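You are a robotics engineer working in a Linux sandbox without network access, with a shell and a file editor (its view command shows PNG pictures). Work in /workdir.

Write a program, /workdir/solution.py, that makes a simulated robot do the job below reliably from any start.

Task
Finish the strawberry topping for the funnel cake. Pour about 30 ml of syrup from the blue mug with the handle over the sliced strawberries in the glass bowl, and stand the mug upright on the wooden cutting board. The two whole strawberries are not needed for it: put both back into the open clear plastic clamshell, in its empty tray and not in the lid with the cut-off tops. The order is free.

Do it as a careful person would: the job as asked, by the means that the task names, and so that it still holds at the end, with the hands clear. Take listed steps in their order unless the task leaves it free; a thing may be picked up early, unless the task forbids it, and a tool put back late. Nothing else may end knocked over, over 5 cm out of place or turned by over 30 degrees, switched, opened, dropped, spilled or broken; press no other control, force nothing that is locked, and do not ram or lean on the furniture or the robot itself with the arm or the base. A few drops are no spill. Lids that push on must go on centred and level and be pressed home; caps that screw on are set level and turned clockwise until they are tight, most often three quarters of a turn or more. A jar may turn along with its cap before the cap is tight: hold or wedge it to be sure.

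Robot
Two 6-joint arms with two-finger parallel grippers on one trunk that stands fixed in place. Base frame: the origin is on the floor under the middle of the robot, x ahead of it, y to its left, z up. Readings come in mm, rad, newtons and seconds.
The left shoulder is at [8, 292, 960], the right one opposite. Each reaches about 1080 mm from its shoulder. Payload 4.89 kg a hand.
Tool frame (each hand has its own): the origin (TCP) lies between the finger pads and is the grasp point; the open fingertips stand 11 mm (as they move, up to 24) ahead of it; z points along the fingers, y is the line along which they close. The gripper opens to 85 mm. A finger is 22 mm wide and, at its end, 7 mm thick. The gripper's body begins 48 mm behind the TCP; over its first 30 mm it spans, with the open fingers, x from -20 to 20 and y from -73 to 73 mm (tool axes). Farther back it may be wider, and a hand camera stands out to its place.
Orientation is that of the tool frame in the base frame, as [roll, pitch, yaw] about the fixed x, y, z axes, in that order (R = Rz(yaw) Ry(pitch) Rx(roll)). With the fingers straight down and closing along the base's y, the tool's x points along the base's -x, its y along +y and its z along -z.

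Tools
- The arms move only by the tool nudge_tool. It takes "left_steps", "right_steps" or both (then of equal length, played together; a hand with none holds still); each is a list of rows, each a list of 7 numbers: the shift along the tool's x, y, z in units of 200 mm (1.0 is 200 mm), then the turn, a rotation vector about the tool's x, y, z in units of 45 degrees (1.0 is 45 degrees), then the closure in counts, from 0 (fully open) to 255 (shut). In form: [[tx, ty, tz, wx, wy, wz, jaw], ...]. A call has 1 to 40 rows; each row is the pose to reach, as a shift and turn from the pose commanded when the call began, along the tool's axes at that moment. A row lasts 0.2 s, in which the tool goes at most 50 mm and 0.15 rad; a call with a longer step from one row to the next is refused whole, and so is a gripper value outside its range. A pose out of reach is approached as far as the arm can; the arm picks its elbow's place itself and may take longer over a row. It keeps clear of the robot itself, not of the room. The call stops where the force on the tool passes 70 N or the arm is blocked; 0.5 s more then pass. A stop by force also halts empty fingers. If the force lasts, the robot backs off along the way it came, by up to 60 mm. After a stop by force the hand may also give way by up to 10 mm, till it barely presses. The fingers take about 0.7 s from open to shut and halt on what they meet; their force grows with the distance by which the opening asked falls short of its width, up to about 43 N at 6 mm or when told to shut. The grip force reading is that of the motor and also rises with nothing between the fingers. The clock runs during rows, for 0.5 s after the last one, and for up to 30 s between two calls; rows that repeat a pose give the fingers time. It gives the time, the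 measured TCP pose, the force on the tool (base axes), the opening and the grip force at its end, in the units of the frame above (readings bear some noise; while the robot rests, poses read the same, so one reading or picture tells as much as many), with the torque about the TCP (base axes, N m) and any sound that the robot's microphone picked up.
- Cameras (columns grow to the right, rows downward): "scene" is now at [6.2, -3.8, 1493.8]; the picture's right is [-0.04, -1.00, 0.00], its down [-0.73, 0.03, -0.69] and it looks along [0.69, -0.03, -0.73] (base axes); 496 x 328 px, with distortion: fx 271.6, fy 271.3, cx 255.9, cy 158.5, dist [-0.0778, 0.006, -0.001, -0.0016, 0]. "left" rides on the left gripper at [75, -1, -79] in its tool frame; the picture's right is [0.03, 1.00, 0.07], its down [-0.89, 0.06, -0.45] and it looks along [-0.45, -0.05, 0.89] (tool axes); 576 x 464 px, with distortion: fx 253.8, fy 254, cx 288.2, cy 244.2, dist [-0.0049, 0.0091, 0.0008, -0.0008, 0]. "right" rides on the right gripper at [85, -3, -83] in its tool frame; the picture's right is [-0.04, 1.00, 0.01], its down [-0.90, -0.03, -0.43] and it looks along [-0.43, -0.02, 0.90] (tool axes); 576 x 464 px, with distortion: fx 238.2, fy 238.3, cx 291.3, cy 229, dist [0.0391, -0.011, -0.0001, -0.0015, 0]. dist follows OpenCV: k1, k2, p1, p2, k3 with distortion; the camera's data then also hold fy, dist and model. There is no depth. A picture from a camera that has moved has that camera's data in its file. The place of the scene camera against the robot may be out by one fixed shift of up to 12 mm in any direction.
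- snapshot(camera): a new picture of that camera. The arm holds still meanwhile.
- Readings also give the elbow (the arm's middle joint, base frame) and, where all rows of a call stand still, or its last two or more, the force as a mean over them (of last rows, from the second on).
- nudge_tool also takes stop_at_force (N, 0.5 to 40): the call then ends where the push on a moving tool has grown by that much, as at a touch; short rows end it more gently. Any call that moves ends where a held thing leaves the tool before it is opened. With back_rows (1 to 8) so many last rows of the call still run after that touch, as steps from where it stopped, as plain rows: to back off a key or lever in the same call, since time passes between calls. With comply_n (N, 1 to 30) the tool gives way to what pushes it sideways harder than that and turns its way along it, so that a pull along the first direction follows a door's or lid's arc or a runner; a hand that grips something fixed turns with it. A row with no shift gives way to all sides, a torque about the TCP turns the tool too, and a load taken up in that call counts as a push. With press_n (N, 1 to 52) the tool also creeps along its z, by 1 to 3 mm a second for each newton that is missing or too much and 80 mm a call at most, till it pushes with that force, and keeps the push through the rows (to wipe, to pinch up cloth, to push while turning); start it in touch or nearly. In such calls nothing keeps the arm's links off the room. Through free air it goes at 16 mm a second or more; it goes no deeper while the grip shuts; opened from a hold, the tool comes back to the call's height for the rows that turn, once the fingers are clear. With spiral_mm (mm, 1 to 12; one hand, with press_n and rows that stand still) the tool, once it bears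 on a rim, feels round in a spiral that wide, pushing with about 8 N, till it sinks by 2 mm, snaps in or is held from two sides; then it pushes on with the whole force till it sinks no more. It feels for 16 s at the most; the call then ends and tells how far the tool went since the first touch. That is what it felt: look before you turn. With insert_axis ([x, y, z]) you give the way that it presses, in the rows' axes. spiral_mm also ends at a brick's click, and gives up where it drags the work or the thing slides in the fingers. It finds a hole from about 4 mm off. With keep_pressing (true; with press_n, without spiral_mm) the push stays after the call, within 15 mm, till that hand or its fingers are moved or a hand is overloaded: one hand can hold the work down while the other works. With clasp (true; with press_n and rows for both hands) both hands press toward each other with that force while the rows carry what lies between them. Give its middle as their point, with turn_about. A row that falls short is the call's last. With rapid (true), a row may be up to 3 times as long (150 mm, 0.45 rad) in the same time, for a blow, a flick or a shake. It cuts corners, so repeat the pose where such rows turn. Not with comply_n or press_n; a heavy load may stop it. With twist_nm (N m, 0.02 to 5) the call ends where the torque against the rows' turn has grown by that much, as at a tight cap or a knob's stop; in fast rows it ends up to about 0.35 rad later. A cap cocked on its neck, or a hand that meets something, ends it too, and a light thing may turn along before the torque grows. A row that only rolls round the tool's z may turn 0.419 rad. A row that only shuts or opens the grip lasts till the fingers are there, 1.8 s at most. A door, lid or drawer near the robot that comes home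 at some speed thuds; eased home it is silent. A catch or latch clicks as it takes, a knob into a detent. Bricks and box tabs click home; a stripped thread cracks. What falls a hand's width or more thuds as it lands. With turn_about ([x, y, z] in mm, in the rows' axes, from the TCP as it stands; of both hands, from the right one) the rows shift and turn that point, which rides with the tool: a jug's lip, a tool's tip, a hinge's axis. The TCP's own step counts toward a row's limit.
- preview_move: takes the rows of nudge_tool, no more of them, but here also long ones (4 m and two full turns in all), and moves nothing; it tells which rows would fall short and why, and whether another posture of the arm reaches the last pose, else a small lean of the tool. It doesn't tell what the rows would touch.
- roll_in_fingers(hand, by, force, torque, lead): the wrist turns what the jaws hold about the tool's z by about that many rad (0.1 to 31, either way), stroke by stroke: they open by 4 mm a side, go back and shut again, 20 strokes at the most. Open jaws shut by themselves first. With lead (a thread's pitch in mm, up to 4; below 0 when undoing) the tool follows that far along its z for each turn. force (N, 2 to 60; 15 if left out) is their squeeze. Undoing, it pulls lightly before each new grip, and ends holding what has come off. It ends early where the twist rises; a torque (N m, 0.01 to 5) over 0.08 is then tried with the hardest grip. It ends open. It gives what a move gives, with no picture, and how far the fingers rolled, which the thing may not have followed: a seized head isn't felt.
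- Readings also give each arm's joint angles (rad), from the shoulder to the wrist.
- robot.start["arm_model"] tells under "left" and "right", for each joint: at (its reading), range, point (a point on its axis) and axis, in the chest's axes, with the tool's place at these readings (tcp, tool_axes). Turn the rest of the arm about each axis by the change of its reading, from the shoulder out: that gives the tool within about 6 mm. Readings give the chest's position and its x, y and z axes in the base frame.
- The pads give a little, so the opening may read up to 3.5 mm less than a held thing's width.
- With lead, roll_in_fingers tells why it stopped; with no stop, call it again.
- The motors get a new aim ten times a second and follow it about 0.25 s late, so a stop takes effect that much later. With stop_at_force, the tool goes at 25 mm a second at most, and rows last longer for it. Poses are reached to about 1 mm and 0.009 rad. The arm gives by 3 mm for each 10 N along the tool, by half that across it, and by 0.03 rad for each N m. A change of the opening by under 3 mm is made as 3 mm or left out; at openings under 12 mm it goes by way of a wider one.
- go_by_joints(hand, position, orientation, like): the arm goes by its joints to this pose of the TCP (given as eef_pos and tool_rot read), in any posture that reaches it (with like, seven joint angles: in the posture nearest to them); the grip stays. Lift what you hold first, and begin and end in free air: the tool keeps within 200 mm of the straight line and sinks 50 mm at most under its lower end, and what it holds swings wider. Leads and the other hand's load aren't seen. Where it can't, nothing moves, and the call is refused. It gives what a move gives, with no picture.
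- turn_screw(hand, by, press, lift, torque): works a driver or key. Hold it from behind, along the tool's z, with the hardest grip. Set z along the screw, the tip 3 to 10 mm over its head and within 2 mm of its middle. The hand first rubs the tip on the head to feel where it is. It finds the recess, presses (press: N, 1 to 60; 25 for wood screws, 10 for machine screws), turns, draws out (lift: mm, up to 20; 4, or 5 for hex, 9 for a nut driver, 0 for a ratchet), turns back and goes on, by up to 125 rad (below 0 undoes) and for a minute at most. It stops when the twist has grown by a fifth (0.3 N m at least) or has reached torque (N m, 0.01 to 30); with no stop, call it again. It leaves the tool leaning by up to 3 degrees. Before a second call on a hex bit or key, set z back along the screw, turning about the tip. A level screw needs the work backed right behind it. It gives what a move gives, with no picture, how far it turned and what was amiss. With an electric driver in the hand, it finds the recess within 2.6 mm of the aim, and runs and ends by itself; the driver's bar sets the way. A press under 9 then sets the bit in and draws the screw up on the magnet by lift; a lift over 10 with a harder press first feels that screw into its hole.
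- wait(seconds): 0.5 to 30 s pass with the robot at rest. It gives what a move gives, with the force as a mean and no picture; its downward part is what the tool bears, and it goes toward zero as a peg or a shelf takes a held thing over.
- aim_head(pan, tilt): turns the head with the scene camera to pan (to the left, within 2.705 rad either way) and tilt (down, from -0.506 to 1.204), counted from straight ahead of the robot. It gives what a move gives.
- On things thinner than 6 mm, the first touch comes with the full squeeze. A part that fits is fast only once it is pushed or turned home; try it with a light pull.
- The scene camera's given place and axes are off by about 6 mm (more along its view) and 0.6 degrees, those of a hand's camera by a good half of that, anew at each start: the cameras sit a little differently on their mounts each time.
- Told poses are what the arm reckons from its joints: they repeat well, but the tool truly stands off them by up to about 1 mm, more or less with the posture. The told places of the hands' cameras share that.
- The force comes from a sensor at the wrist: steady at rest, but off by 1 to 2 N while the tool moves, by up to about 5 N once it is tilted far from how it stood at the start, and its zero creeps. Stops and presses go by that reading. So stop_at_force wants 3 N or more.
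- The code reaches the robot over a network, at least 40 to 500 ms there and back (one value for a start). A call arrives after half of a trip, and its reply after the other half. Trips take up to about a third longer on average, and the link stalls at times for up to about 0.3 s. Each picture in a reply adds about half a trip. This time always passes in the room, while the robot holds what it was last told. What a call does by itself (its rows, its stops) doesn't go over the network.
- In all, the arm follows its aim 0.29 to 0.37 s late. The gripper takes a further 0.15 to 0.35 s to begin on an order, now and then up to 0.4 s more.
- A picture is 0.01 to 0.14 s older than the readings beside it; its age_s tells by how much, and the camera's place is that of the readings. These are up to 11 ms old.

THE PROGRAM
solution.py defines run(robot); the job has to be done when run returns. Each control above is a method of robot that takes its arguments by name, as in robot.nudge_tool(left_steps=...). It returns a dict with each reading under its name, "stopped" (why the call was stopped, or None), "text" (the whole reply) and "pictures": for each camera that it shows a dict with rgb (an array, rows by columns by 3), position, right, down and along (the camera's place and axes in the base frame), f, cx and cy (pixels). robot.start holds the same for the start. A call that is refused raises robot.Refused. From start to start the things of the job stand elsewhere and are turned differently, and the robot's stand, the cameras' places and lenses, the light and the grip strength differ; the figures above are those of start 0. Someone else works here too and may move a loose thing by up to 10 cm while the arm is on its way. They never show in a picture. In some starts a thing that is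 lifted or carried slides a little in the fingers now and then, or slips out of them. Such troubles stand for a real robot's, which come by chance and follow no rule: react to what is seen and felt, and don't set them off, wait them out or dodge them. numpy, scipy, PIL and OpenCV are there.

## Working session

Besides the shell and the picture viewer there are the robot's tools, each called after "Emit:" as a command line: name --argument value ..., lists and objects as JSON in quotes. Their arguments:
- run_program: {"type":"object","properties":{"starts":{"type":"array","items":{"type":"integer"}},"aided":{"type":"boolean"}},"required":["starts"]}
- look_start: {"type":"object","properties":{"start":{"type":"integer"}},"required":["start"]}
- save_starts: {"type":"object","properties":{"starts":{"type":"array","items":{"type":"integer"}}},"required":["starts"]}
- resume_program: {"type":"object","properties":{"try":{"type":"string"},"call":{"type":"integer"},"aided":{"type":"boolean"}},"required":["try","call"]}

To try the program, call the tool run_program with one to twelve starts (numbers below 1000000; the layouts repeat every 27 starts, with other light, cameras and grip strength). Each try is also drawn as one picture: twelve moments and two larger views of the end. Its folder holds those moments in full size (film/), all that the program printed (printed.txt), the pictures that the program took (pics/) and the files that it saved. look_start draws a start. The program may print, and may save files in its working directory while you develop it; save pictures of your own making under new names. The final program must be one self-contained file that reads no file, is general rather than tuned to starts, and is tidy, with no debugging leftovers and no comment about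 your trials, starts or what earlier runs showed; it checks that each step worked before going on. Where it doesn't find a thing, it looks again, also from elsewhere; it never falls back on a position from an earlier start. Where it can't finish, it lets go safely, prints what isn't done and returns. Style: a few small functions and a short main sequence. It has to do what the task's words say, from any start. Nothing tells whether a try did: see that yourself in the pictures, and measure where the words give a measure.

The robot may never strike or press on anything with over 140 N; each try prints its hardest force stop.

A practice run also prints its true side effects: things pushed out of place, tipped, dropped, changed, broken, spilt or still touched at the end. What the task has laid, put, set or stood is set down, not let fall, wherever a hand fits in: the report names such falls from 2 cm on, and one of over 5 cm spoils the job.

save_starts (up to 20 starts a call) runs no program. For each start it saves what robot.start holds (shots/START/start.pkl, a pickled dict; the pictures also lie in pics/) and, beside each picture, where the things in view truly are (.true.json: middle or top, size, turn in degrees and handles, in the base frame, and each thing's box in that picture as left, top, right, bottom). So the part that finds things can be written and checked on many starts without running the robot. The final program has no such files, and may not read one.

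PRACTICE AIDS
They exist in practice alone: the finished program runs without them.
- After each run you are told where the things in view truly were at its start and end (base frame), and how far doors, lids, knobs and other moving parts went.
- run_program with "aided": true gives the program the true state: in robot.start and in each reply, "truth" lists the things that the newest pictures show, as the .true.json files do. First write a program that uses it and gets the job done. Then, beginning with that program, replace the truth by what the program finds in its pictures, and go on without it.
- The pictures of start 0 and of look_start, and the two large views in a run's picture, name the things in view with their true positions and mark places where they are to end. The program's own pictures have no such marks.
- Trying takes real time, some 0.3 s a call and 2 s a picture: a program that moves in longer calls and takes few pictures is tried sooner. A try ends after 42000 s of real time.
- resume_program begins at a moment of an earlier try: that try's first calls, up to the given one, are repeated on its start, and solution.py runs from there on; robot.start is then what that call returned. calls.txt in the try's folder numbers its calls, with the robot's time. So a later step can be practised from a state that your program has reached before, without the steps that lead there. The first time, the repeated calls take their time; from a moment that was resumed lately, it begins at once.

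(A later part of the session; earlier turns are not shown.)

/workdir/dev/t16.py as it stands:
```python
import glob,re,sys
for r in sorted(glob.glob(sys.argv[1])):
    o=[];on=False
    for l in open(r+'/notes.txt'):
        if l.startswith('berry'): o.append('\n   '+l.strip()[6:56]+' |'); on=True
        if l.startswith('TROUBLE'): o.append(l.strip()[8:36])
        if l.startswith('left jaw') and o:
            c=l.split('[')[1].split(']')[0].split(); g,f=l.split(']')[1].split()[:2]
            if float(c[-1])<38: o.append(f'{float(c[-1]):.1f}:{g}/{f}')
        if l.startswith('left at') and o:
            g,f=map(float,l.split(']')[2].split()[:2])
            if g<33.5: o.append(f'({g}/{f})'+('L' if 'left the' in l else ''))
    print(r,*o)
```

```bash
cd /workdir && ls runs | tail -50 && diff dev/src_v2/f_pack.py src/f_pack.py; diff dev/src_v2/e_pour.py src/e_pour.py; diff dev/src_v2/d_arm.py src/d_arm.py; diff dev/src_v2/a_head.py src/a_head.py
```

```text
010_start30
010_start33
010_start34
010_start35
010_start36
010_start37
010_start38
010_start39
010_start40
010_start41
010_start42
010_start43
011_start30
011_start43
012_start30
013_start30
013_start33
013_start35
013_start42
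013_start54
013_start55
013_start56
013_start58
014_start54
014_start59
014_start61
014_start63
014_start64
014_start65
014_start66
014_start67
014_start68
014_start82
014_start83
014_start85
015_start111
015_start114
015_start116
015_start122
015_start123
015_start124
015_start54
015_start61
015_start64
015_start66
015_start67
015_start82
016_start82
017_start82
018_start82
19,21c19,20
<                 red = patches(view, colours(view)[0], counter + 18, 8)
<                 tray.berries = [patch for patch in red if patch.width > 17
<                                 and within(patch.middle, tray.middle, tray.axes, TRAY_RIM)]
---
>                 tray.berries = [patch for patch in fruit(view, counter + 18)
>                                 if within(patch.middle, tray.middle, tray.axes, TRAY_RIM)]
35c34
<             if apart(heap, job.bowl) > 150:
---
>             if apart(heap, job.bowl) > 150 and abs(heap[1] - arm.base[1]) < 550:
56c55
<             if eye[0] > 340 and arm.reaches(eye - R @ arm.camera, R):
---
>             if arm.can_look_from(eye, R):
83a83,91
> def grip_gently(arm, width):
>     """Closes by a millimetre at a time, each from a wider opening, as the jaws make no small moves."""
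>     for gap in np.arange(width + 3, 19, -1.0):
>         arm.open_to(gap + 5, gap)
>         if arm.squeeze > BERRY_SQUEEZE:
>             return
>     raise Trouble("the fingers missed the strawberry")
> 
> 
94,95c102,104
<     if not any(apart(seen.middle, berry.middle) < 13 for seen in berries(arm.look(), job.counter)):
<         raise Trouble("the strawberry has been moved")
---
>     below = [seen for seen in berries(arm.look(), job.counter) if apart(seen.middle, berry.middle) < 13]
>     if not below:
>         raise Trouble("the strawberry is not where it was")
99,104c108
<     for gap in np.arange(42, 15, -3.2):
<         arm.open_to(gap)
<         if arm.squeeze > 2:
<             break
<     else:
<         raise Trouble("the fingers missed the strawberry")
---
>     grip_gently(arm, np.ptp(below[0].points @ R[:, 1]))
105a110,112
>     arm.go(arm.p + 12 * UP, step=4)
>     if not arm.holds():
>         raise Trouble("the strawberry slipped out")
117a125,129
> def way_out(p, R):
>     """The two points by which the hand leaves the tray."""
>     return p + 25 * UP, p + 25 * UP - 60 * R[:, 2]
> 
> 
128c140
<             if arm.reaches(p + 25 * UP + 5 * heading(arm.toward(spot)), R):
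---
>             if all(arm.reaches(q + 5 * heading(arm.toward(spot)), R) for q in way_out(p, R)):
143c155
<     outside = p + 25 * UP - 60 * R[:, 2]
---
>     above, outside = way_out(p, R)
145c157
<     if arm.squeeze < 1:
---
>     if not arm.holds():
150c162
<     arm.go(p + 25 * UP, R, step=12)
---
>     arm.go(above, R, step=12)
154c166
<     arm.go(p + 25 * UP, R, step=8)
---
>     arm.go(above, R, step=8)
180c192
<         if arm.rest and arm.squeeze > 1 and arm.gap > 15:
---
>         if arm.holds():
72c72
<             if pool[0] > 320 and abs(pool[1] - arm.base[1]) < 500 and arm.reaches(eye - R @ arm.camera, R):
---
>             if arm.can_look_from(eye, R):
96,97c96,102
< def centre_on_mug(arm, top, slant):
<     """The mug's rim and its syrup; two headings tell the camera's own error from the mug's place."""
---
> def look_into_mug(arm, top, toward):
>     arm.go(top + 42 * UP - 20 * heading(toward), tool_axes(toward))
>     return see_mug(arm, top)[0]
> 
> 
> def calibrate_camera(arm, top, slant):
>     """Two headings over the mug tell the error in the camera's given place from the mug's place."""
99,106c104,109
<     looks = []
<     for side in (slant + (1.7 if slant < 1.95 else -1.7), slant):
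<         arm.go(top + 42 * UP - 20 * heading(arm.toward(top, side)), tool_axes(arm.toward(top, side)))
<         looks.append((arm.R, see_mug(arm, top)[0]))
<     (first_R, first), (R, second) = looks
<     error = np.linalg.solve(np.r_[(R - first_R)[:2], R[2:]], second.top - at_height(first.top, top[2]))
<     note('camera error', error, second.top - R @ error)  # DBG
<     if np.linalg.norm((R @ error)[:2]) > 10:
---
>     first = look_into_mug(arm, top, arm.toward(top, slant + (1.7 if slant < 1.95 else -1.7)))
>     first_R = arm.R
>     second = look_into_mug(arm, top, arm.toward(top, slant))
>     error = np.linalg.solve(np.r_[(arm.R - first_R)[:2], arm.R[2:]], second.top - at_height(first.top, top[2]))
>     note('camera error', error)  # DBG
>     if np.linalg.norm((arm.R @ error)[:2]) > 10:
109d111
<     return second.top - R @ error, volume((first.depth + second.depth) / 2)
117c119,122
<     top, job.syrup = centre_on_mug(arm, top, slant)
---
>     if not on_board:
>         calibrate_camera(arm, top, slant)
>     mug = look_into_mug(arm, top, arm.toward(top, slant))
>     top, job.syrup = at_height(mug.top, top[2]), volume((mug.depth + job.mug.depth) / 2)
137,138c142,143
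<                            firm=np.linalg.norm(top - grip.top) < 8 and abs(sag) < 0.07,
<                            view=view.without(mug.top, MUG_RADIUS))
---
>                            firm=np.linalg.norm(top - grip.top) < 12 and abs(sag) < 0.12,
>                            syrup=volume(mug.depth), view=view.without(mug.top, MUG_RADIUS))
194c199
<     ready, tilt = brim - 0.15, brim_tilt(job.full - POUR_ML) + 0.006 + 0.01 * job.portions
---
>     ready, tilt = brim - 0.15, brim_tilt(job.full - POUR_ML) + 0.003 + 0.008 * job.portions
238,241c243,248
<     if held.firm and job.full - job.syrup < ENOUGH_ML:
<         pour(arm, job, held)
<         held = check_grip(arm, grip)
<         check_bowl(held.view, job)
---
>     for _ in range(3):
>         if held.firm and job.full - job.syrup < ENOUGH_ML:
>             pour(arm, job, held)
>             held = check_grip(arm, grip)
>             job.syrup = held.syrup
>             check_bowl(held.view, job)
26a27,29
>     def holds(self):
>         return self.rest is not None and self.squeeze > 0.8 and self.gap > 15
> 
70,72c73,79
<     def open_to(self, gap):
<         self.jaw = int(np.clip(round(3 * (85 - gap)), 0, 255))
<         self.play([(self.p, self.R)] * 3)
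---
>     def open_to(self, *gaps):
>         """Moves the fingers to each opening in turn."""
>         jaws = [int(np.clip(round(3 * (85 - gap)), 0, 255)) for gap in gaps]
>         self.jaw = jaws[-1]
>         rows = [[0.0] * 6 + [jaw] for jaw in jaws for _ in range(2)]
>         self.read(self.robot.nudge_tool(**{self.side + "_steps": rows}))
>         note(self.side, 'jaw', np.array(gaps), self.gap, self.squeeze)  # DBG
78a86,88
>     def can_look_from(self, eye, R):
>         return eye[0] > 320 and abs(eye[1] - self.base[1]) < 600 and self.reaches(eye - R @ self.camera, R)
> 
87,88c97,99
<             if abs(y - self.base[1]) < 600:
<                 yield self.look_from(eye, tool_axes(self.toward(eye, SLANT)))
---
>             R = tool_axes(self.toward(eye, SLANT))
>             if self.can_look_from(eye, R):
>                 yield self.look_from(eye, R)
15c15
< ENOUGH_ML = 25.0                      # with less than this in the bowl, more is added
---
> ENOUGH_ML = 24.0                      # with less than this in the bowl, more is added
40a41
> BERRY_SQUEEZE = 2.2                   # N; enough to hold a strawberry, too little to dent it
42c43
< CLEARANCE = 14.0                      # mug above the rim of the bowl
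---
> CLEARANCE = 25.0                      # mug above the rim of the bowl
```

```bash
cd /workdir && cat dev/build.py dev/wrap.py dev/g0.py; ls runs/015_start82 runs/014_start* | head -60; python3 dev/t16.py 'runs/014*' | head -60
```

```text
import glob,sys
s=''.join(open(f).read() for f in sorted(glob.glob('/workdir/src/*.py')))
if 'final' in sys.argv:
    s=''.join(l for l in s.splitlines(True) if '# DBG' not in l)
else:
    s+=open('/workdir/dev/wrap.py').read()
    for f in sys.argv[1:]: s+=open(f).read()
open('/workdir/solution.py','w').write(s); compile(s,'s','exec'); print(len(s.splitlines()),'lines')


np.set_printoptions(precision=1, suppress=True, linewidth=250, legacy='1.25')
import time
_t0 = time.time()
_now = [0.0, 1e9]
def note(*a):
    with open('notes.txt', 'a') as f: print(*[round(float(x), 2) if isinstance(x, (float, np.floating)) else x for x in a], f'@{_now[0]:.0f}s/{(time.time() - _t0) / 60:.0f}min', file=f)
_log = []
def look(self):
    import pickle
    d = self.robot.snapshot(camera=self.side)
    view = View(d["pictures"][self.side], self.gains)
    view.eye -= self.R @ self.camera_error
    with open('looks.pkl', 'ab') as f:
        pickle.dump(dict(cam=self.side, pic=d['pictures'][self.side], gains=self.gains, eye=view.eye, p=self.p, R=self.R, truth=d.get('truth'), held=bool(self.rest)), f)
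    note('LOOK', len(_log), [(t['name'][-5:], t.get('centre'), t.get('yaw'), t.get('tilt')) for t in d.get('truth') or [] if 'centre' in t]); _log.append(0)
    return view
Arm.look = look
class Enough(Exception): pass
_read = Arm.read
def read(self, reply):
    _read(self, reply); _now[0] = reply['time_s']
    if _now[0] > min(_now[1], 650): raise Enough
Arm.read = read
_pour = pour
def pour(arm, job, held):
    _pour(arm, job, held); _now[1] = min(_now[1], _now[0] + 130)
_run = run
def run(robot):
    try: _run(robot)
    except Enough: print('DEV GUARD stopped the run')
    note('END')
import numpy as np, cv2
def J(g): return int(round(3*(85-g)))
class G:
    def __init__(s,robot): s.r=robot; s.t=robot.start['time_s']; s.n=0
    def rep(s,tag,d,text=False):
        print(tag,'->',d['left_finger_gap'],d['left_gripper_force'],'dt %.1f'%(d['time_s']-s.t),d['stopped'] or '', d['text'][:int(text)] if text else ''); s.t=d['time_s']; s.d=d; return d
    def jaw(s,*gs,text=False,move=0,**k):
        s.j=J(gs[-1])
        return s.rep([round(g,1) for g in (gs if len(gs)<5 else (gs[0],len(gs),gs[-1]))],s.r.nudge_tool(left_steps=[[move*(i%2)/200,0,0,0,0,0,J(g)] for i,g in enumerate(gs)],**k),text)
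    def wait(s,t=1): return s.rep('wait',s.r.wait(seconds=t))
    def up(s,mm,n=4): return s.rep('up %g'%mm,s.r.nudge_tool(left_steps=[[0,0,-mm*(i+1)/n/200,0,0,0,s.j] for i in range(n)]))
    def pic(s):
        p=s.r.snapshot(camera='left')['pictures']['left']; cv2.imwrite(f'g{s.n}.png',np.ascontiguousarray(p['rgb'][:,:,::-1])); s.n+=1
runs/014_start54:
calls.txt
film
film.png
looks.pkl
notes.txt
pics
printed.txt
solution.py

runs/014_start59:
calls.txt
film
film.png
looks.pkl
notes.txt
pics
printed.txt
solution.py

runs/014_start61:
calls.txt
film
film.png
looks.pkl
notes.txt
pics
printed.txt
solution.py

runs/014_start63:
calls.txt
film
film.png
looks.pkl
notes.txt
pics
printed.txt
solution.py

runs/014_start64:
calls.txt
film
film.png
looks.pkl
notes.txt
pics
printed.txt
solution.py

runs/014_start65:
calls.txt
film
film.png
looks.pkl
notes.txt
pics
printed.txt
solution.py

runs/014_start54 
   [594.1  19.  920.8] 28.39 35.48 -179.01 slant 2.48 | (32.4/0.1) (29.7/0.8) (27.9/6.4) (27.9/6.1) (27.6/6.2) (27.6/5.9) (27.6/6.2) (27.6/5.9) a place is out of reach a place is out of reach a place is out of reach only 17 ml are poured so far a place is out of reach a place is out of reach a place is out of reach a place is out of reach a place is out of reach a place is out of reach a place is out of reach a place is out of reach a place is out of reach a place is out of reach a place is out of reach a place is out of reach a place is out of reach a place is out of reach
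runs/014_start59 
   [520.1 148.5 926.4] 27.7 31.98 58.31 slant 1.58 -2 | (32.5/0.1) (29.1/0.0) (26.4/0.1) (24.8/4.8) (24.8/5.0) (24.8/5.1) (24.8/4.5) (24.8/5.0) (24.8/4.9) 
   [544.2 -60.7 926.4] 28.49 37.12 173.5 slant 2.48 - | (31.9/0.1) (29.4/0.2) (27.9/5.3) (27.9/4.8) (27.9/5.4) (27.9/4.9) (27.9/5.5) (27.9/5.1)
runs/014_start61 
   [576.8  28.  910. ] 28.0 36.1 179.47 slant 2.48 -2 | (32.4/0.1) (29.7/0.5) (29.7/0.1) (24.8/4.9) (24.8/4.0) (24.8/4.7) (24.8/4.5) (24.8/3.9) (24.8/4.1) 
   [715.6 206.6 910. ] 24.63 32.03 -152.44 slant 2.33 | the strawberry has been move 
   [715.6 206.4 910. ] 24.73 31.54 -154.64 slant 2.38 | the strawberry has been move 
   [715.6 206.4 910. ] 24.73 31.99 -149.94 slant 2.28 | the strawberry has been move 
   [884.9 188.3 910. ] 29.42 33.18 86.08 slant 0.98 - | (32.4/0.0) (29.7/0.1) (26.7/0.3) (23.2/1.2) (17.6/0.4) (15.9/0.1) the fingers missed the straw (30.0/0.0) (30.0/0.0) 
   [886.5 185.2 910. ] 30.4 32.26 98.58 slant 0.98 -2 | (32.1/0.0) (29.2/0.1) (26.5/0.2) (23.2/0.3) (20.5/0.1) (15.7/0.0) the fingers missed the straw (30.0/0.1) (30.0/0.0) 
   [886.6 184.  910. ] 29.8 33.0 94.67 slant 1.08 -29 | (32.4/0.0) (29.2/0.0) (26.5/0.1) (22.4/0.2) (18.4/0.6) (15.7/0.1) the fingers missed the straw (29.2/0.0) (29.7/0.1) 
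   [888.8 183.2 910. ] 29.69 32.45 87.55 slant 1.08 - | (32.1/0.0) (28.9/0.0) (25.9/0.2) (23.2/0.1) (19.2/0.9) (16.7/1.1) the fingers missed the straw (30.5/0.1) (30.5/0.0) 
   [893.4 184.1 910. ] 29.75 31.67 80.75 slant 1.08 - | (32.7/0.0) (29.7/0.0) (25.7/0.1) (21.9/0.5) (18.1/0.2) (15.1/0.7) the fingers missed the straw (29.2/0.1) (29.2/0.1) 
   [892.9 182.4 910. ] 29.3 32.94 89.5 slant 1.08 -29 | (32.4/0.0) (29.2/0.1) (26.5/0.0) (23.5/0.1) (18.9/0.0) (14.9/0.0) the fingers missed the straw (28.9/0.1) (28.9/0.1)
runs/014_start63 
   [524.6 -79.8 923.2] 27.37 35.91 176.58 slant 2.38  | (32.3/0.1) (29.6/0.8) (27.9/4.8) (27.9/4.7) (27.9/5.0) (27.9/4.9) (27.9/5.2) (27.9/4.7) 
   [691.5  83.7 923.2] 24.13 31.78 74.09 slant 1.38 - | the strawberry has been move 
   [691.9  84.  923.2] 23.36 31.68 78.05 slant 1.28 - | the strawberry has been move 
   [691.8  83.6 923.2] 23.45 31.69 77.66 slant 1.28 - | the strawberry has been move 
   [691.5  83.8 923.2] 24.22 31.76 74.03 slant 1.38 - | the strawberry has been move 
   [691.9  83.7 923.2] 23.61 31.78 76.67 slant 1.33 - | (32.3/0.1) (29.2/0.0) (26.5/0.6) (24.8/6.1) (24.8/5.5) (24.8/5.3) (24.8/5.4) (24.8/5.3) (24.8/5.4)
runs/014_start64 
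   [609.9  71.2 926.7] 27.24 35.91 -176.8 slant 2.53  | (32.5/0.0) (29.6/0.1) (28.4/3.3) (28.4/3.3) (28.1/3.6) (28.1/3.6) (28.1/3.9) (28.1/3.4) 
   [513.3 330.1 926.7] 23.21 31.35 114.63 slant 0.93  | the strawberry has been move 
   [513.4 330.2 926.7] 23.19 31.55 110.83 slant 1.03  | the strawberry has been move 
   [513.1 330.1 926.7] 22.31 31.11 113.51 slant 0.98  | the strawberry has been move 
   [512.6 330.2 926.7] 22.97 31.5 110.1 slant 1.03 -2 | (32.0/0.1) (29.1/0.0) (26.4/0.2) (24.8/6.0) (24.8/5.0) (24.8/5.4) (24.8/6.0) (24.8/6.1) (24.8/5.8)
runs/014_start65 
   [503.8  20.8 911.1] 25.78 33.03 156.3 slant 2.83 - | (32.3/0.0) (29.1/0.2) (26.4/0.1) (24.8/5.9) (24.8/6.4) (24.8/6.6) (24.8/6.6) (24.8/6.5) (24.8/6.0) 
   [561.7  -9.6 911.1] 28.75 37.97 -179.28 slant 2.43 | (32.0/0.2) (29.6/0.6) (28.0/7.0) (28.0/6.4) (28.0/6.3) (28.0/6.7) (28.0/6.2) (28.0/6.6)
runs/014_start66 
   [593.1 -40.7 919.3] 27.45 37.64 175.6 slant 2.48 - | (32.4/0.0) (29.5/0.4) (28.1/6.5) (28.1/6.8) (28.1/6.7) (28.1/6.1) (28.1/6.5) (28.1/6.8) 
   [441.8 -29.9 919.3] 26.75 30.8 82.12 slant 0.83 -2 | the strawberry has been move 
   [441.6 -30.2 919.3] 26.05 31.55 86.51 slant 0.78 - | the strawberry has been move 
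   [441.9 -29.8 919.3] 26.86 31.2 84.54 slant 0.78 -2 | the strawberry has been move 
   [441.6 -30.  919.3] 26.08 31.04 85.27 slant 0.78 - | (32.4/0.1) (29.2/0.2) (26.5/0.2) (22.3/0.0)L (21.2/6.9) (21.2/7.3) (20.9/6.7) (20.9/6.7) (20.9/6.3) (20.9/6.7)
runs/014_start67 the bowl is not in sight the bowl is not in sight the bowl is not in sight
runs/014_start68 
   [464.5   1.  920.7] 26.44 35.81 -179.13 slant 2.33 | (32.5/0.1) (29.7/0.8) (28.0/3.9) (28.0/4.2) (28.0/4.2) (28.0/4.1) (28.0/4.5) (28.0/4.6) 
   [497.3 204.2 920.7] 23.18 30.4 134.62 slant 0.33 - | the strawberry has been move 
   [497.  204.4 920.7] 23.25 30.62 136.55 slant 0.28  | (31.8/0.0) (29.0/0.0) (26.2/0.3) (25.2/5.0) (25.2/4.5) (25.2/4.1) (25.2/4.1) (25.2/4.4) (25.2/4.7) a place is out of reach
runs/014_start82 
   [569.9  35.1 909.6] 27.44 36.61 -177.44 slant 2.43 | (32.5/0.0) (29.7/0.3) (26.3/0.1)L (23.2/1.8) (22.1/9.9) (22.1/10.0) (22.1/9.7) (22.1/10.1) (22.1/9.5) (22.1/9.5) 
   [409.  226.  909.6] 26.31 31.22 -161.4 slant 2.33  | the strawberry has been move 
   [409.4 226.2 909.6] 26.38 30.98 -160.19 slant 2.28 | the strawberry has been move 
   [409.6 226.3 909.6] 26.14 30.83 -158.78 slant 2.28 | (32.5/0.0) (29.1/0.0) (26.3/0.7) (23.2/0.1)L (20.4/0.5) (18.8/10.0) (18.8/9.9) (18.8/10.2) (18.8/9.7) (18.8/9.8) (18.8/10.3)
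runs/014_start83 
   [522.5  51.2 914.8] 26.75 31.58 179.56 slant 2.48  | the strawberry has been move 
   [522.9  51.3 914.8] 27.19 30.93 -177.39 slant 0.98 | (32.4/0.0) (29.7/0.5) (26.9/0.1) (26.9/8.7) (26.9/9.2) (26.9/8.6) (26.9/8.8) (26.9/9.4) (26.9/9.3) 
   [519.  -54.5 914.8] 27.86 36.75 173.3 slant 2.48 - | (32.9/0.1) (29.9/0.0) (28.1/3.9) (28.1/3.7) (28.1/4.2) (28.1/4.0) (28.1/3.7) (28.1/4.2)
runs/014_start85 
   [ 543.1 -105.8  910.9] 26.85 35.4 171.13 slant 2.4 | (32.4/0.0) (29.6/0.6) (27.9/4.7) (27.9/3.9) (27.9/4.8) (27.9/5.1) (27.9/5.2) (27.9/5.0) 
   [476.1  24.8 910.9] 22.81 30.59 141.18 slant 3.08  | (32.4/0.0) (29.2/0.1) (26.4/0.3) (25.2/4.0) (25.2/4.1) (25.2/3.7) (25.2/4.5) (25.2/4.0) (25.2/4.0)
```

```bash
cd /workdir && for r in 016 017 018; do echo == $r; cat runs/${r}_start82/printed.txt | cut -c1-260; sed -n '/^def run/,$p' runs/${r}_start82/solution.py | tail -30; done
```

```text
== 016
[50] -> 50.4 0.0 dt 1.5  time_s: 69.5
left_eef_pos: [572.1, 35.2, 920.3]
left_tool_rot: [3.142, -0.3, 3.109]
left_force: [0.9, 1.0, 0.8]
left_mean force: [0.53, 0.78, 0.99]
left_torque: [-0.12, 0.09, 0.06]
left_finger_gap: 50.4
left_gripper_force: 0.0
left_joint angles: [0.393, 0.559, 0.0, 1.381, 1.658, 1.466, 0.346]
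left_elbow: [264.9, 326.9, 1319.9]
right_eef_pos: [399.3, -599.1, 1250.8]
right_tool_rot: [-3.14, 0.0, 1.798]
right_force: [-0.2, 0.0, -0.3]
right_mean force: [-0.1, -0.14, -0.21]
right_torque: [-0.01, -0.01, -0.01]
right_finger_gap: 85.1
right_gripper_force: 0.2
right_joint angles: [-0.841, -0.267, 0.0, 1.52, 1.251, 1.573, 0.503]
right_elbow: [-10.1, -331.0, 1369.8]
left joints allow a turn about the tool's z of: [3.316, -2.618]
chest position: [0.1, 0.1, 960.1]
chest axes: [[1.0, 0.0, 0.0], [0.0, 1.0, 0.0], [0.0, 0.0, 1.0]]
head pan, tilt: [-0.171, 0.838]
[49] -> 50.4 0.1 dt 1.1  
[48.3] -> 50.4 0.0 dt 1.1  
[47.7] -> 47.3 0.0 dt 1.7  
[45] -> 44.5 0.0 dt 1.7  
[44.3] -> 44.5 0.1 dt 1.1  
[43] -> 44.5 0.0 dt 1.1  
[50] -> 50.4 0.0 dt 1.3  
[np.float64(49.7), 14, np.float64(45.3)] -> 44.5 0.1 dt 4.4  time_s: 83.0
left_eef_pos: [572.1, 35.2, 920.3]
left_tool_rot: [3.142, -0.3, 3.109]
left_force: [0.6, 0.7, 1.0]
left_mean force: [0.54, 0.8, 0.99]
left_torque: [-0.08, 0.03, 0.05]
left_finger_gap: 44.5
left_gripper_force: 0.1
left_joint angles: [0.393, 0.559, 0.0, 1.381, 1.658, 1.466, 0.346]
left_el
[50] -> 50.4 0.0 dt 1.5  
[np.float64(49.7), 14, np.float64(45.3)] -> 44.5 0.0 dt 4.3  time_s: 88.8
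left_eef_pos: [572.1, 35.2, 920.3]
left_tool_rot: [3.142, -0.3, 3.109]
left_force: [0.7, 0.8, 1.1]
left_torque: [-0.08, 0.04, 0.06]
left_finger_gap: 44.5
left_gripper_force: 0.0
left_joint angles: [0.393, 0.559, 0.0, 1.381, 1.658, 1.466, 0.346]
left_elbow: [264.9, 326.9, 1319.9]
right_e
[50] -> 50.4 0.0 dt 1.5  
[46, 49] -> 49.3 0.0 dt 2.3  
[54] -> 54.3 0.0 dt 1.3  
[50, 53] -> 53.5 0.1 dt 2.1  
wait -> 53.5 0.1 dt 1.8  
def run(robot):
    g=G(robot)
    g.jaw(50,text=900)
    for x in (49,48.33,47.67,45,44.33,43): g.jaw(x,text=0)
    g.jaw(50)
    g.jaw(*np.arange(49.67,45.3,-1/3),text=300)
    g.jaw(50)
    g.jaw(*np.arange(49.67,45.3,-1/3),move=0.5,text=300)
    g.jaw(50)
    g.jaw(46,49,move=0.5)
    g.jaw(54)
    g.jaw(50,53,move=0.5,rapid=True)
    g.wait()
== 017
[38] -> 38.4 0.0 dt 1.7  
[32.3] -> 32.5 0.1 dt 1.5  
[29.3] -> 29.7 0.6 dt 1.7  
wait -> 29.7 0.4 dt 2.8  
up 15 -> 29.7 0.2 dt 1.7  
up -15 -> 29.7 0.1 dt 2.2  
[36] -> 36.4 0.1 dt 1.3  
[31.7] -> 31.1 0.1 dt 1.5  
[28.7] -> 29.1 1.1 dt 1.7  
wait -> 29.1 1.1 dt 2.8  
up 15 -> 29.1 1.6 dt 1.7  
wait -> 29.1 1.3 dt 3.7  
up -15 -> 29.1 1.2 dt 2.2  
[36] -> 35.6 0.1 dt 1.5  
[31.3] -> 31.6 0.1 dt 1.3  
[28.3] -> 28.0 4.3 dt 1.7  
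wait -> 28.0 4.4 dt 1.8  
wait -> 28.0 4.6 dt 1.8  
[36] -> 36.4 0.0 dt 1.5  
[31] -> 31.1 0.1 dt 1.5  
[28] -> 28.0 4.5 dt 1.8  
wait -> 28.0 4.0 dt 1.7  
wait -> 28.0 4.2 dt 1.8  
[36] -> 36.4 0.2 dt 1.5  
[30.7] -> 30.5 0.0 dt 1.3  
[27.7] -> 28.3 2.8 dt 1.7  
wait -> 28.3 3.0 dt 1.8  
wait -> 28.3 2.8 dt 1.8  
[36] -> 36.1 0.0 dt 1.5  
[30.3] -> 30.8 0.0 dt 1.5  
[27.3] -> 28.0 4.6 dt 1.7  
wait -> 28.0 3.9 dt 1.8  
def run(robot):
    g=G(robot)
    g.jaw(38); g.jaw(32.33); g.jaw(29.33); g.wait(2); g.up(15); g.pic(); g.up(-15)
    g.jaw(36); g.jaw(31.67); g.jaw(28.67); g.wait(2); g.up(15); g.wait(3); g.pic(); g.up(-15)
    g.jaw(36); g.jaw(31.33); g.jaw(28.33); g.wait(1); g.wait(1)
    g.jaw(36); g.jaw(31); g.jaw(28); g.wait(1); g.wait(1)
    g.jaw(36); g.jaw(30.67); g.jaw(27.67); g.wait(1); g.wait(1)
    g.jaw(36); g.jaw(30.33); g.jaw(27.33); g.wait(1); g.pic()
== 018
[37, 34, 31, 28] -> 28.0 4.7 dt 2.5  
[37, 34, 31, 28] -> 28.0 5.0 dt 2.7  
[37, 34, 31, 28] -> 28.0 4.6 dt 2.6  
[37.3, 34.3, 31.3, 28.3] -> 28.8 1.5 dt 2.3  
[36.7, 33.7, 30.7, 27.7] -> 28.8 2.2 dt 2.3  
[36.3, 33.3, 30.3, 27.3] -> 28.3 2.2 dt 2.3  
[36, 33, 30, 27] -> 28.3 3.5 dt 2.3  
[36, 33, 30, 27] -> 28.0 4.6 dt 2.3  
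[35.7, 32.7, 29.7, 26.7] -> 28.0 5.5 dt 2.6  
[35.7, 32.7, 29.7, 26.7] -> 28.0 5.9 dt 2.5  
[35.3, 32.3, 29.3, 26.3] -> 26.3 0.0 dt 3.0 stopped in row 4 (left hand): the held thing left the tool; the commanded pose is now the measured one 
[35, 32, 29, 26] -> 26.3 0.1 dt 2.3  
def run(robot):
    g=G(robot)
    g.jaw(37,34,31,28); g.pic()
    for x in (28,28,28.33,27.67,27.33,27,27,26.67,26.67,26.33,26):
        g.jaw(x+9,x+6,x+3,x)
    g.pic()
```

```bash
cd /workdir && python3 dev/t16.py 'runs/015*' | cut -c1-420 | head -70
```

```text
runs/015_start111 
   [490.6  22.9 920.1] 26.15 36.35 172.05 slant 2.53  | 30.2:30.4/0.0 29.2:29.6/0.0 28.2:28.8/2.0 27.2:28.8/2.5 (28.8/2.5) (28.8/2.6) (28.8/2.3) (28.8/2.7) (28.8/2.3) (28.8/2.5) 
   [571.8 362.8 920.1] 24.66 31.05 -179.08 slant 3.03 | 30.0:30.0/0.1 29.0:29.2/0.2 28.0:28.4/0.0 27.0:27.2/0.2 26.0:26.4/0.4 25.0:25.2/5.0 (25.2/4.6) (25.2/4.7) (25.2/4.8) (25.2/4.3) (25.2/4.2) (25.2/4.0)
runs/015_start114 
   [569.4 -40.8 922.2] 28.61 39.8 179.5 slant 2.43 -2 | 31.8:32.5/0.2 30.8:30.8/0.0 29.8:29.7/0.2 28.8:29.1/1.1 27.8:28.8/1.4 26.8:28.3/2.8 (28.3/3.4) (28.3/3.1) (28.3/3.0) (28.3/3.4) (28.3/2.6) (28.3/3.7) 
   [670.3 218.8 922.2] 29.13 32.17 61.41 slant 0.98 - | 34.1:33.6/0.1 33.1:32.8/0.2 32.1:31.9/0.1 31.1:30.8/0.1 30.1:30.0/0.1 29.1:28.8/0.2 28.1:28.0/0.0 27.1:26.9/0.0 26.1:26.0/0.1 25.1:24.9/0.0 24.1:24.1/0.0 23.1:22.7/0.1 22.1:22.1/0.2 21.1:20.7/0.0 20.1:19.9/0.0 19.1:19.3/0.0 the fingers missed the straw 33.3:33.3/0.1 (33.3/0.0) 
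   [647.4 242.2 922.2] 29.64 39.12 134.84 slant 0.48  | 33.8:33.3/0.1 32.8:32.5/0.1 31.8:31.1/0.0 30.8:30.5/0.1 29.8:30.0/0.4 28.8:29.7/0.9 27.8:29.1/3.2 (29.1/2.3) (29.1/2.4) (29.1/3.0) (29.1/2.7) (29.1/2.6) (29.1/2.4)
runs/015_start116 
   [587.   -8.9 922.6] 27.54 38.26 172.47 slant 2.58  | 31.5:31.2/0.0 30.5:30.3/0.1 29.5:29.7/0.2 28.5:28.8/1.1 27.5:28.8/2.5 (28.8/2.2) (28.8/1.4) (28.8/2.0) (28.8/2.1) (28.8/1.9) (28.8/2.7) 
   [725.1 138.8 922.6] 27.34 31.13 -140.4 slant 0.98  | 35.6:36.0/0.1 34.6:34.5/0.0 33.6:33.3/0.0 32.6:32.4/0.0 31.6:31.2/0.1 30.6:30.3/0.0 29.6:29.1/0.0 28.6:28.5/0.0 27.6:27.3/0.1 26.6:26.4/0.0 25.6:25.2/0.1 24.6:24.3/0.0 23.6:23.1/0.1 22.6:22.5/0.1 21.6:21.3/0.1 20.6:20.4/0.1 19.6:19.2/0.0 the fingers missed the straw 33.2:33.3/0.2 (33.3/0.1) 
   [739.  115.4 922.6] 27.93 36.96 126.1 slant 0.53 - | a finger met something besid 
   [738.4 115.5 922.6] 27.54 37.56 130.73 slant 0.43  | a finger met something besid 
   [738.2 115.5 922.6] 27.89 37.07 126.87 slant 0.53  | a finger met something besid 
   [738.4 115.6 922.6] 27.72 37.22 130.81 slant 0.43  | a finger met something besid 
   [738.3 115.5 922.6] 27.78 36.87 127.88 slant 0.48  | a finger met something besid
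runs/015_start122 
   [491.  204.2 920.6] 26.3 31.54 142.39 slant 0.18 - | 31.2:31.2/0.0 30.2:30.4/0.0 29.2:29.3/0.1 28.2:28.4/0.2 27.2:27.3/0.0 26.2:26.4/0.2 25.2:25.3/0.0 24.2:24.4/0.2 23.2:23.1/0.1 22.2:22.4/0.0 21.2:21.1/0.0 20.2:20.5/0.1 19.2:19.1/0.1 the fingers missed the straw 33.1:33.2/0.0 (33.2/0.1) 
   [464.4 215.9 920.6] 26.77 37.19 160.82 slant 3.03  | 29.7:29.9/0.0 28.7:29.3/0.0 27.7:27.5/0.7 26.7:27.3/1.5 25.7:26.8/2.5 (26.8/3.0) (26.8/2.1) (26.8/2.2) (26.8/2.3) (26.8/2.2) (26.8/2.5) 
   [458.8   3.5 920.6] 27.45 37.48 -179.56 slant 2.33 | 30.0:30.4/0.1 29.0:29.7/0.0 28.0:28.8/1.4 27.0:27.5/0.1 26.0:25.5/0.0 25.0:24.9/0.6 24.0:24.4/0.7 23.0:23.1/4.4 (23.1/5.1) (23.1/4.6) (23.1/4.8) (23.1/4.8) (23.1/4.4) (23.1/4.4) the mug is not where it was 
runs/015_start123 
   [467.6 100.2 925.2] 25.95 30.28 82.65 slant 1.03 - | 30.3:30.4/0.1 29.3:29.3/0.0 28.3:28.4/0.1 27.3:28.0/1.0 26.3:27.6/0.7 25.3:25.2/0.1 24.3:23.9/0.1 23.3:23.2/0.1 22.3:22.4/0.6 21.3:21.6/0.6 20.3:21.6/1.6 19.3:21.1/3.9 (21.1/3.6) (21.1/3.8) (21.1/3.9) (21.1/4.0) (21.1/3.4) (19.2/0.3)L 35.2:35.1/0.0 
   [533.2 -74.1 925.2] 25.88 35.41 178.21 slant 2.38  | 28.8:29.3/0.2 27.8:28.4/2.3 (28.4/2.1) (28.4/2.4) (28.4/2.3) (28.4/1.9) (28.4/1.8) (28.4/2.3)
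runs/015_start124 
   [596.2  19.5 915.2] 28.41 38.06 -175.7 slant 2.43  | 31.6:31.3/0.0 30.6:30.4/0.2 29.6:29.6/0.1 28.6:29.3/0.8 27.6:23.2/16.3 (28.1/0.1)L stopped in row 1 (left hand) 
   [596.1  22.7 915.2] 24.32 37.97 -178.29 slant 2.48 | 27.2:27.3/0.0 26.2:26.4/0.0 25.2:25.5/0.5 24.2:25.2/1.7 23.2:23.2/0.0 22.2:22.3/0.3 21.2:22.0/1.6 20.2:20.3/0.6 19.2:20.3/2.1 the fingers missed the straw 34.3:34.8/0.1 
   [596.   25.9 915.2] 19.53 37.81 177.82 slant 2.53  | 22.7:22.3/0.0 21.7:21.2/0.0 20.7:20.3/0.0 19.7:20.0/1.9 the fingers missed the straw 34.0:33.9/0.1 
   [596.7  28.7 915.2] 19.58 37.2 174.52 slant 2.63 - | 23.1:23.2/0.0 22.1:21.5/0.0 21.1:20.9/0.4 20.1:20.3/0.9 19.1:20.0/1.6 the fingers missed the straw 34.0:33.6/0.1 
   [597.7  31.2 915.2] 19.75 37.99 169.29 slant 2.68  | 23.2:23.2/0.1 22.2:22.3/0.0 21.2:21.2/0.0 20.2:20.3/0.9 19.2:23.2/0.7 the fingers missed the straw 33.1:33.1/0.1 (33.1/0.0) 
   [598.2  33.9 915.2] 17.66 37.33 168.22 slant 2.73  |
runs/015_start54 
   [593.3  19.  920.8] 27.92 38.09 176.19 slant 2.58  | 30.8:30.3/0.0 29.8:29.7/0.4 28.8:29.1/0.9 27.8:28.8/1.6 26.8:27.9/3.1 (27.9/3.0) (27.9/2.6) (27.9/2.9) (27.9/2.5) (27.9/3.2) (27.9/2.8) 
   [584.  354.1 920.8] 27.2 31.97 78.3 slant 1.63 -27 | 31.2:31.2/0.0 30.2:30.3/0.2 29.2:29.1/0.0 28.2:28.5/0.1 27.2:27.3/0.0 26.2:26.4/0.0 25.2:25.2/0.0 24.2:24.3/0.0 23.2:23.1/0.1 22.2:22.5/0.1 21.2:21.3/0.1 20.2:20.4/0.0 19.2:19.2/0.0 the fingers missed the straw 33.2:33.3/0.0 (33.3/0.0) 
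   [600.2 308.3 920.8] 28.79 36.56 57.73 slant 1.93 - | 31.8:32.1/0.1 30.8:31.2/0.0 29.8:29.7/0.1 28.8:28.8/1.0 27.8:28.5/1.6 26.8:27.9/2.9 (27.9/2.3) (27.9/2.4) (27.9/2.7) (27.9/2.3) (27.9/2.7) (27.9/2.9)
runs/015_start61 
   [576.4  28.1 909.9] 28.02 37.29 177.62 slant 2.53  | 30.4:30.5/0.1 29.4:29.7/0.5 28.4:29.2/0.9 27.4:28.4/2.5 (28.4/2.3) (28.4/2.2) (28.4/2.6) (28.4/2.8) (28.4/2.4) (28.4/3.1) 
   [715.6 206.  909.9] 26.59 31.58 -155.39 slant 2.38 | 30.5:30.8/0.0 29.5:28.9/0.0 28.5:28.1/0.0 27.5:26.7/0.1 26.5:25.9/0.2 25.5:25.1/0.0 24.5:24.0/0.0 23.5:23.2/0.1 22.5:21.9/0.0 21.5:21.3/0.1 20.5:20.0/0.1 19.5:19.2/0.1 the fingers missed the straw 33.2:33.2/0.0 (33.2/0.2) 
   [685.9 200.3 909.9] 25.79 35.92 -163.46 slant 2.53 | 29.2:30.0/0.1 28.2:28.1/0.3 27.2:27.5/0.7 26.2:26.7/0.1 25.2:25.1/0.2 24.2:24.8/1.3 23.2:33.2/0.0 22.2:25.7/0.0 21.2:21.9/0.7 20.2:20.8/6.2 (18.9/20.8)L stopped in row 1 (left hand) 32.9:32.4/0.0 (32.4/0.1) 
   [681.2 220.3 909.9] 28.27 36.29 -168.33 slant 2.63 | a finger met something besid 
   [680.5 220.5 909.9] 28.28 36.35 -170.18 slant 2.63 | 31.0:31.3/0.1 30.0:30.5/0.0 29.0:29.7/0.4 28.0:28.9/2.2 27.0:28.4/3.6 (28.4/2.6) (28.4/2.9) (28.4/3.2) (28.4/3.5) (28.4/2.4) (28.4/3.8)
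runs/015_start64 
   [609.4  71.  926.7] 27.15 37.06 -178.21 slant 2.53 | 30.5:30.4/0.0 29.5:29.6/0.5 28.5:29.1/0.5 27.5:27.2/0.3 26.5:26.8/0.5 25.5:26.0/2.0 24.5:32.5/1.5 23.5:24.8/3.1 (24.8/2.3) (24.8/2.3) (24.8/2.3) (24.8/2.6) (24.8/2.4) (24.8/2.2) 
   [512.5 329.7 926.7] 26.87 31.38 111.38 slant 0.98  | 32.0:32.5/0.0 31.0:30.8/0.1 30.0:29.6/0.1 29.0:28.8/0.1 28.0:28.1/0.0 27.0:26.8/0.2 26.0:26.0/0.1 25.0:24.8/0.1 24.0:24.0/0.2 23.0:22.8/0.1 22.0:22.0/0.0 21.0:20.8/0.1 20.0:20.0/0.0 the fingers missed the straw 34.0:34.0/0.0 
   [468.6 343.9 926.7] 30.29 36.63 106.07 slant 1.13  | 33.9:34.4/0.1 32.9:33.5/0.1 31.9:32.5/0.0 30.9:31.2/0.1 29.9:30.4/0.0 28.9:29.6/0.4 27.9:28.8/2.2 26.9:28.8/2.0 25.9:28.1/5.2 (28.1/4.7) (28.1/4.6) (28.1/5.6) (28.1/4.9) (28.1/5.2) (28.1/4.6)
runs/015_start66 
   [442.2 -30.  919.1] 27.54 30.9 86.01 slant 0.98 -2 | 32.1:32.4/0.0 31.1:30.8/0.0 30.1:29.5/0.1 29.1:28.8/0.0 28.1:27.5/0.1 27.1:26.8/0.1 26.1:25.6/0.0 25.1:24.8/0.0 24.1:23.6/0.1 23.1:22.9/0.0 22.1:21.6/0.1 21.1:20.9/0.0 20.1:19.6/0.2 19.1:18.7/0.1 the fingers missed the straw 32.7:32.8/0.1 (32.8/0.0) 
   [592.2 -40.6 919.1] 28.19 39.27 173.72 slant 2.53  | 30.9:31.1/0.1 29.9:30.4/0.1 28.9:29.5/0.2 27.9:28.4/0.1 26.9:27.2/0.1 25.9:25.6/0.1 24.9:24.8/0.1 23.9:23.9/1.1 22.9:23.6/1.5 21.9:23.2/3.9 (23.2/3.7) (23.2/4.4) (22.9/3.3) (22.9/3.9) (22.9/3.4) (22.9/3.2) 
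   [426.6 -59.8 919.1] 29.26 36.56 118.68 slant 0.13  | 32.4:32.4/0.0 31.4:31.1/0.1 30.4:30.4/0.1 29.4:29.2/0.1 28.4:28.8/0.5 27.4:27.5/5.2 (27.5/5.2) (27.5/4.8) (27.5/5.4) (27.5/5.2) (27.5/5.0) (27.5/5.1)
runs/015_start67 
   [486.7 242.2 923.6] 27.04 32.46 -176.75 slant 2.68 | 30.6:30.4/0.1 29.6:29.2/0.0 28.6:28.4/0.0 27.6:27.2/0.1 26.6:26.4/0.8 25.6:26.0/0.9 24.6:24.8/0.1 23.6:23.6/0.0 22.6:22.8/0.1 21.6:22.0/0.1 20.6:21.2/0.0 19.6:19.2/0.0 the fingers missed the straw 33.2:33.2/0.1 (33.2/0.1) 
   [512.  244.7 923.6] 25.65 37.38 -171.88 slant 2.63 | 28.7:28.4/0.1 27.7:27.2/0.0 26.7:26.4/0.7 25.7:26.0/1.7 24.7:26.0/2.0 23.7:25.2/4.5 (25.2/4.7) (25.2/4.3) (25.2/4.4) (25.2/4.9) (25.2/4.3) (25.2/4.0) 
   [541.1 -25.8 923.6] 28.53 38.2 -177.31 slant 2.33  | 31.8:32.0/0.0 30.8:31.2/0.0 29.8:30.0/0.0 28.8:29.2/1.5 27.8:28.8/2.1 26.8:28.4/3.7 (28.0/4.2) (28.0/3.6) (28.0/4.2) (28.0/4.0) (28.0/4.0) (28.0/3.4) only 22 ml are poured so far
runs/015_start82 
   [569.1  35.2 909.6] 27.57 38.58 177.65 slant 2.53  | 30.5:30.5/0.0 29.5:29.7/0.4 28.5:29.1/0.6 27.5:27.2/0.1 26.5:26.3/0.0 25.5:25.2/0.0 24.5:24.4/1.0 23.5:24.1/1.8 22.5:23.2/0.5 21.5:23.2/8.1 (23.2/7.5) (23.2/7.6) (23.2/7.4) (23.2/7.9) (23.2/7.3) (23.2/7.9) 
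   [409.5 226.  909.6] 27.08 31.02 -162.37 slant 0.98 | 34.8:35.3/0.1 33.8:33.3/0.1 32.8:32.5/0.1 31.8:31.6/0.1 30.8:30.5/0.1 29.8:29.7/0.0 28.8:28.3/0.0 27.8:27.7/0.0 26.8:26.3/0.1 25.8:25.5/0.1 24.8:24.4/0.0 23.8:23.5/0.1 22.8:22.4/0.0 21.8:21.6/0.0 20.8:20.4/0.0 19.8:19.6/0.1 the fingers missed the straw 33.6:33.6/0.0 
   [397.7 262.1 909.6] 28.22 37.07 69.13 slant 1.48 - | 31.8:31.9/0.0 30.8:30.8/0.0 29.8:30.0/0.0 28.8:29.1/0.0 27.8:28.3/1.1 26.8:27.2/0.1 25.8:26.0/0.1 24.8:25.2/0.1 23.8:24.4/0.9 22.8:23.2/0.1 21.8:21.6/0.1 20.8:20.7/0.2 19.8:20.4/1.9 the fingers missed the straw 34.4:33.9/0.0 
   [396.2 262.1 909.6] 20.5 35.41 70.94 slant 1.48 -2 | 23.9:24.4/0.2 22.9:23.2/0.0 21.9:22.4/0.0 20.9:21.6/0.1 19.9:20.4/1.1 the fingers missed the straw 34.4:33.9/0.1 
   [395.5 262.2 909.6] 20.49 34.8 69.55 slant 1.48 -2 | 23.8:24.1/0.1 22.8:22.7/0.1 21.8:21.6/0.1 20.8:20.7/0.7 19.8:20.4/0.7 the fingers missed the straw 34.4:33.9/0.1 
   [395.3 262.  909.6] 19.73 35.3 70.52 slant 1.48 -2 | 23.8:23.2/0.1 22.8:23.2/0.2 21.8:21.6/0.1 20.8:20.7/0.6 19.8:20.4/1.4 the fingers missed the straw 34.4:33.9/0.1 
   [394.4 262.3 909.6] 20.36 35.93 72.04 slant 1.43 - |
```

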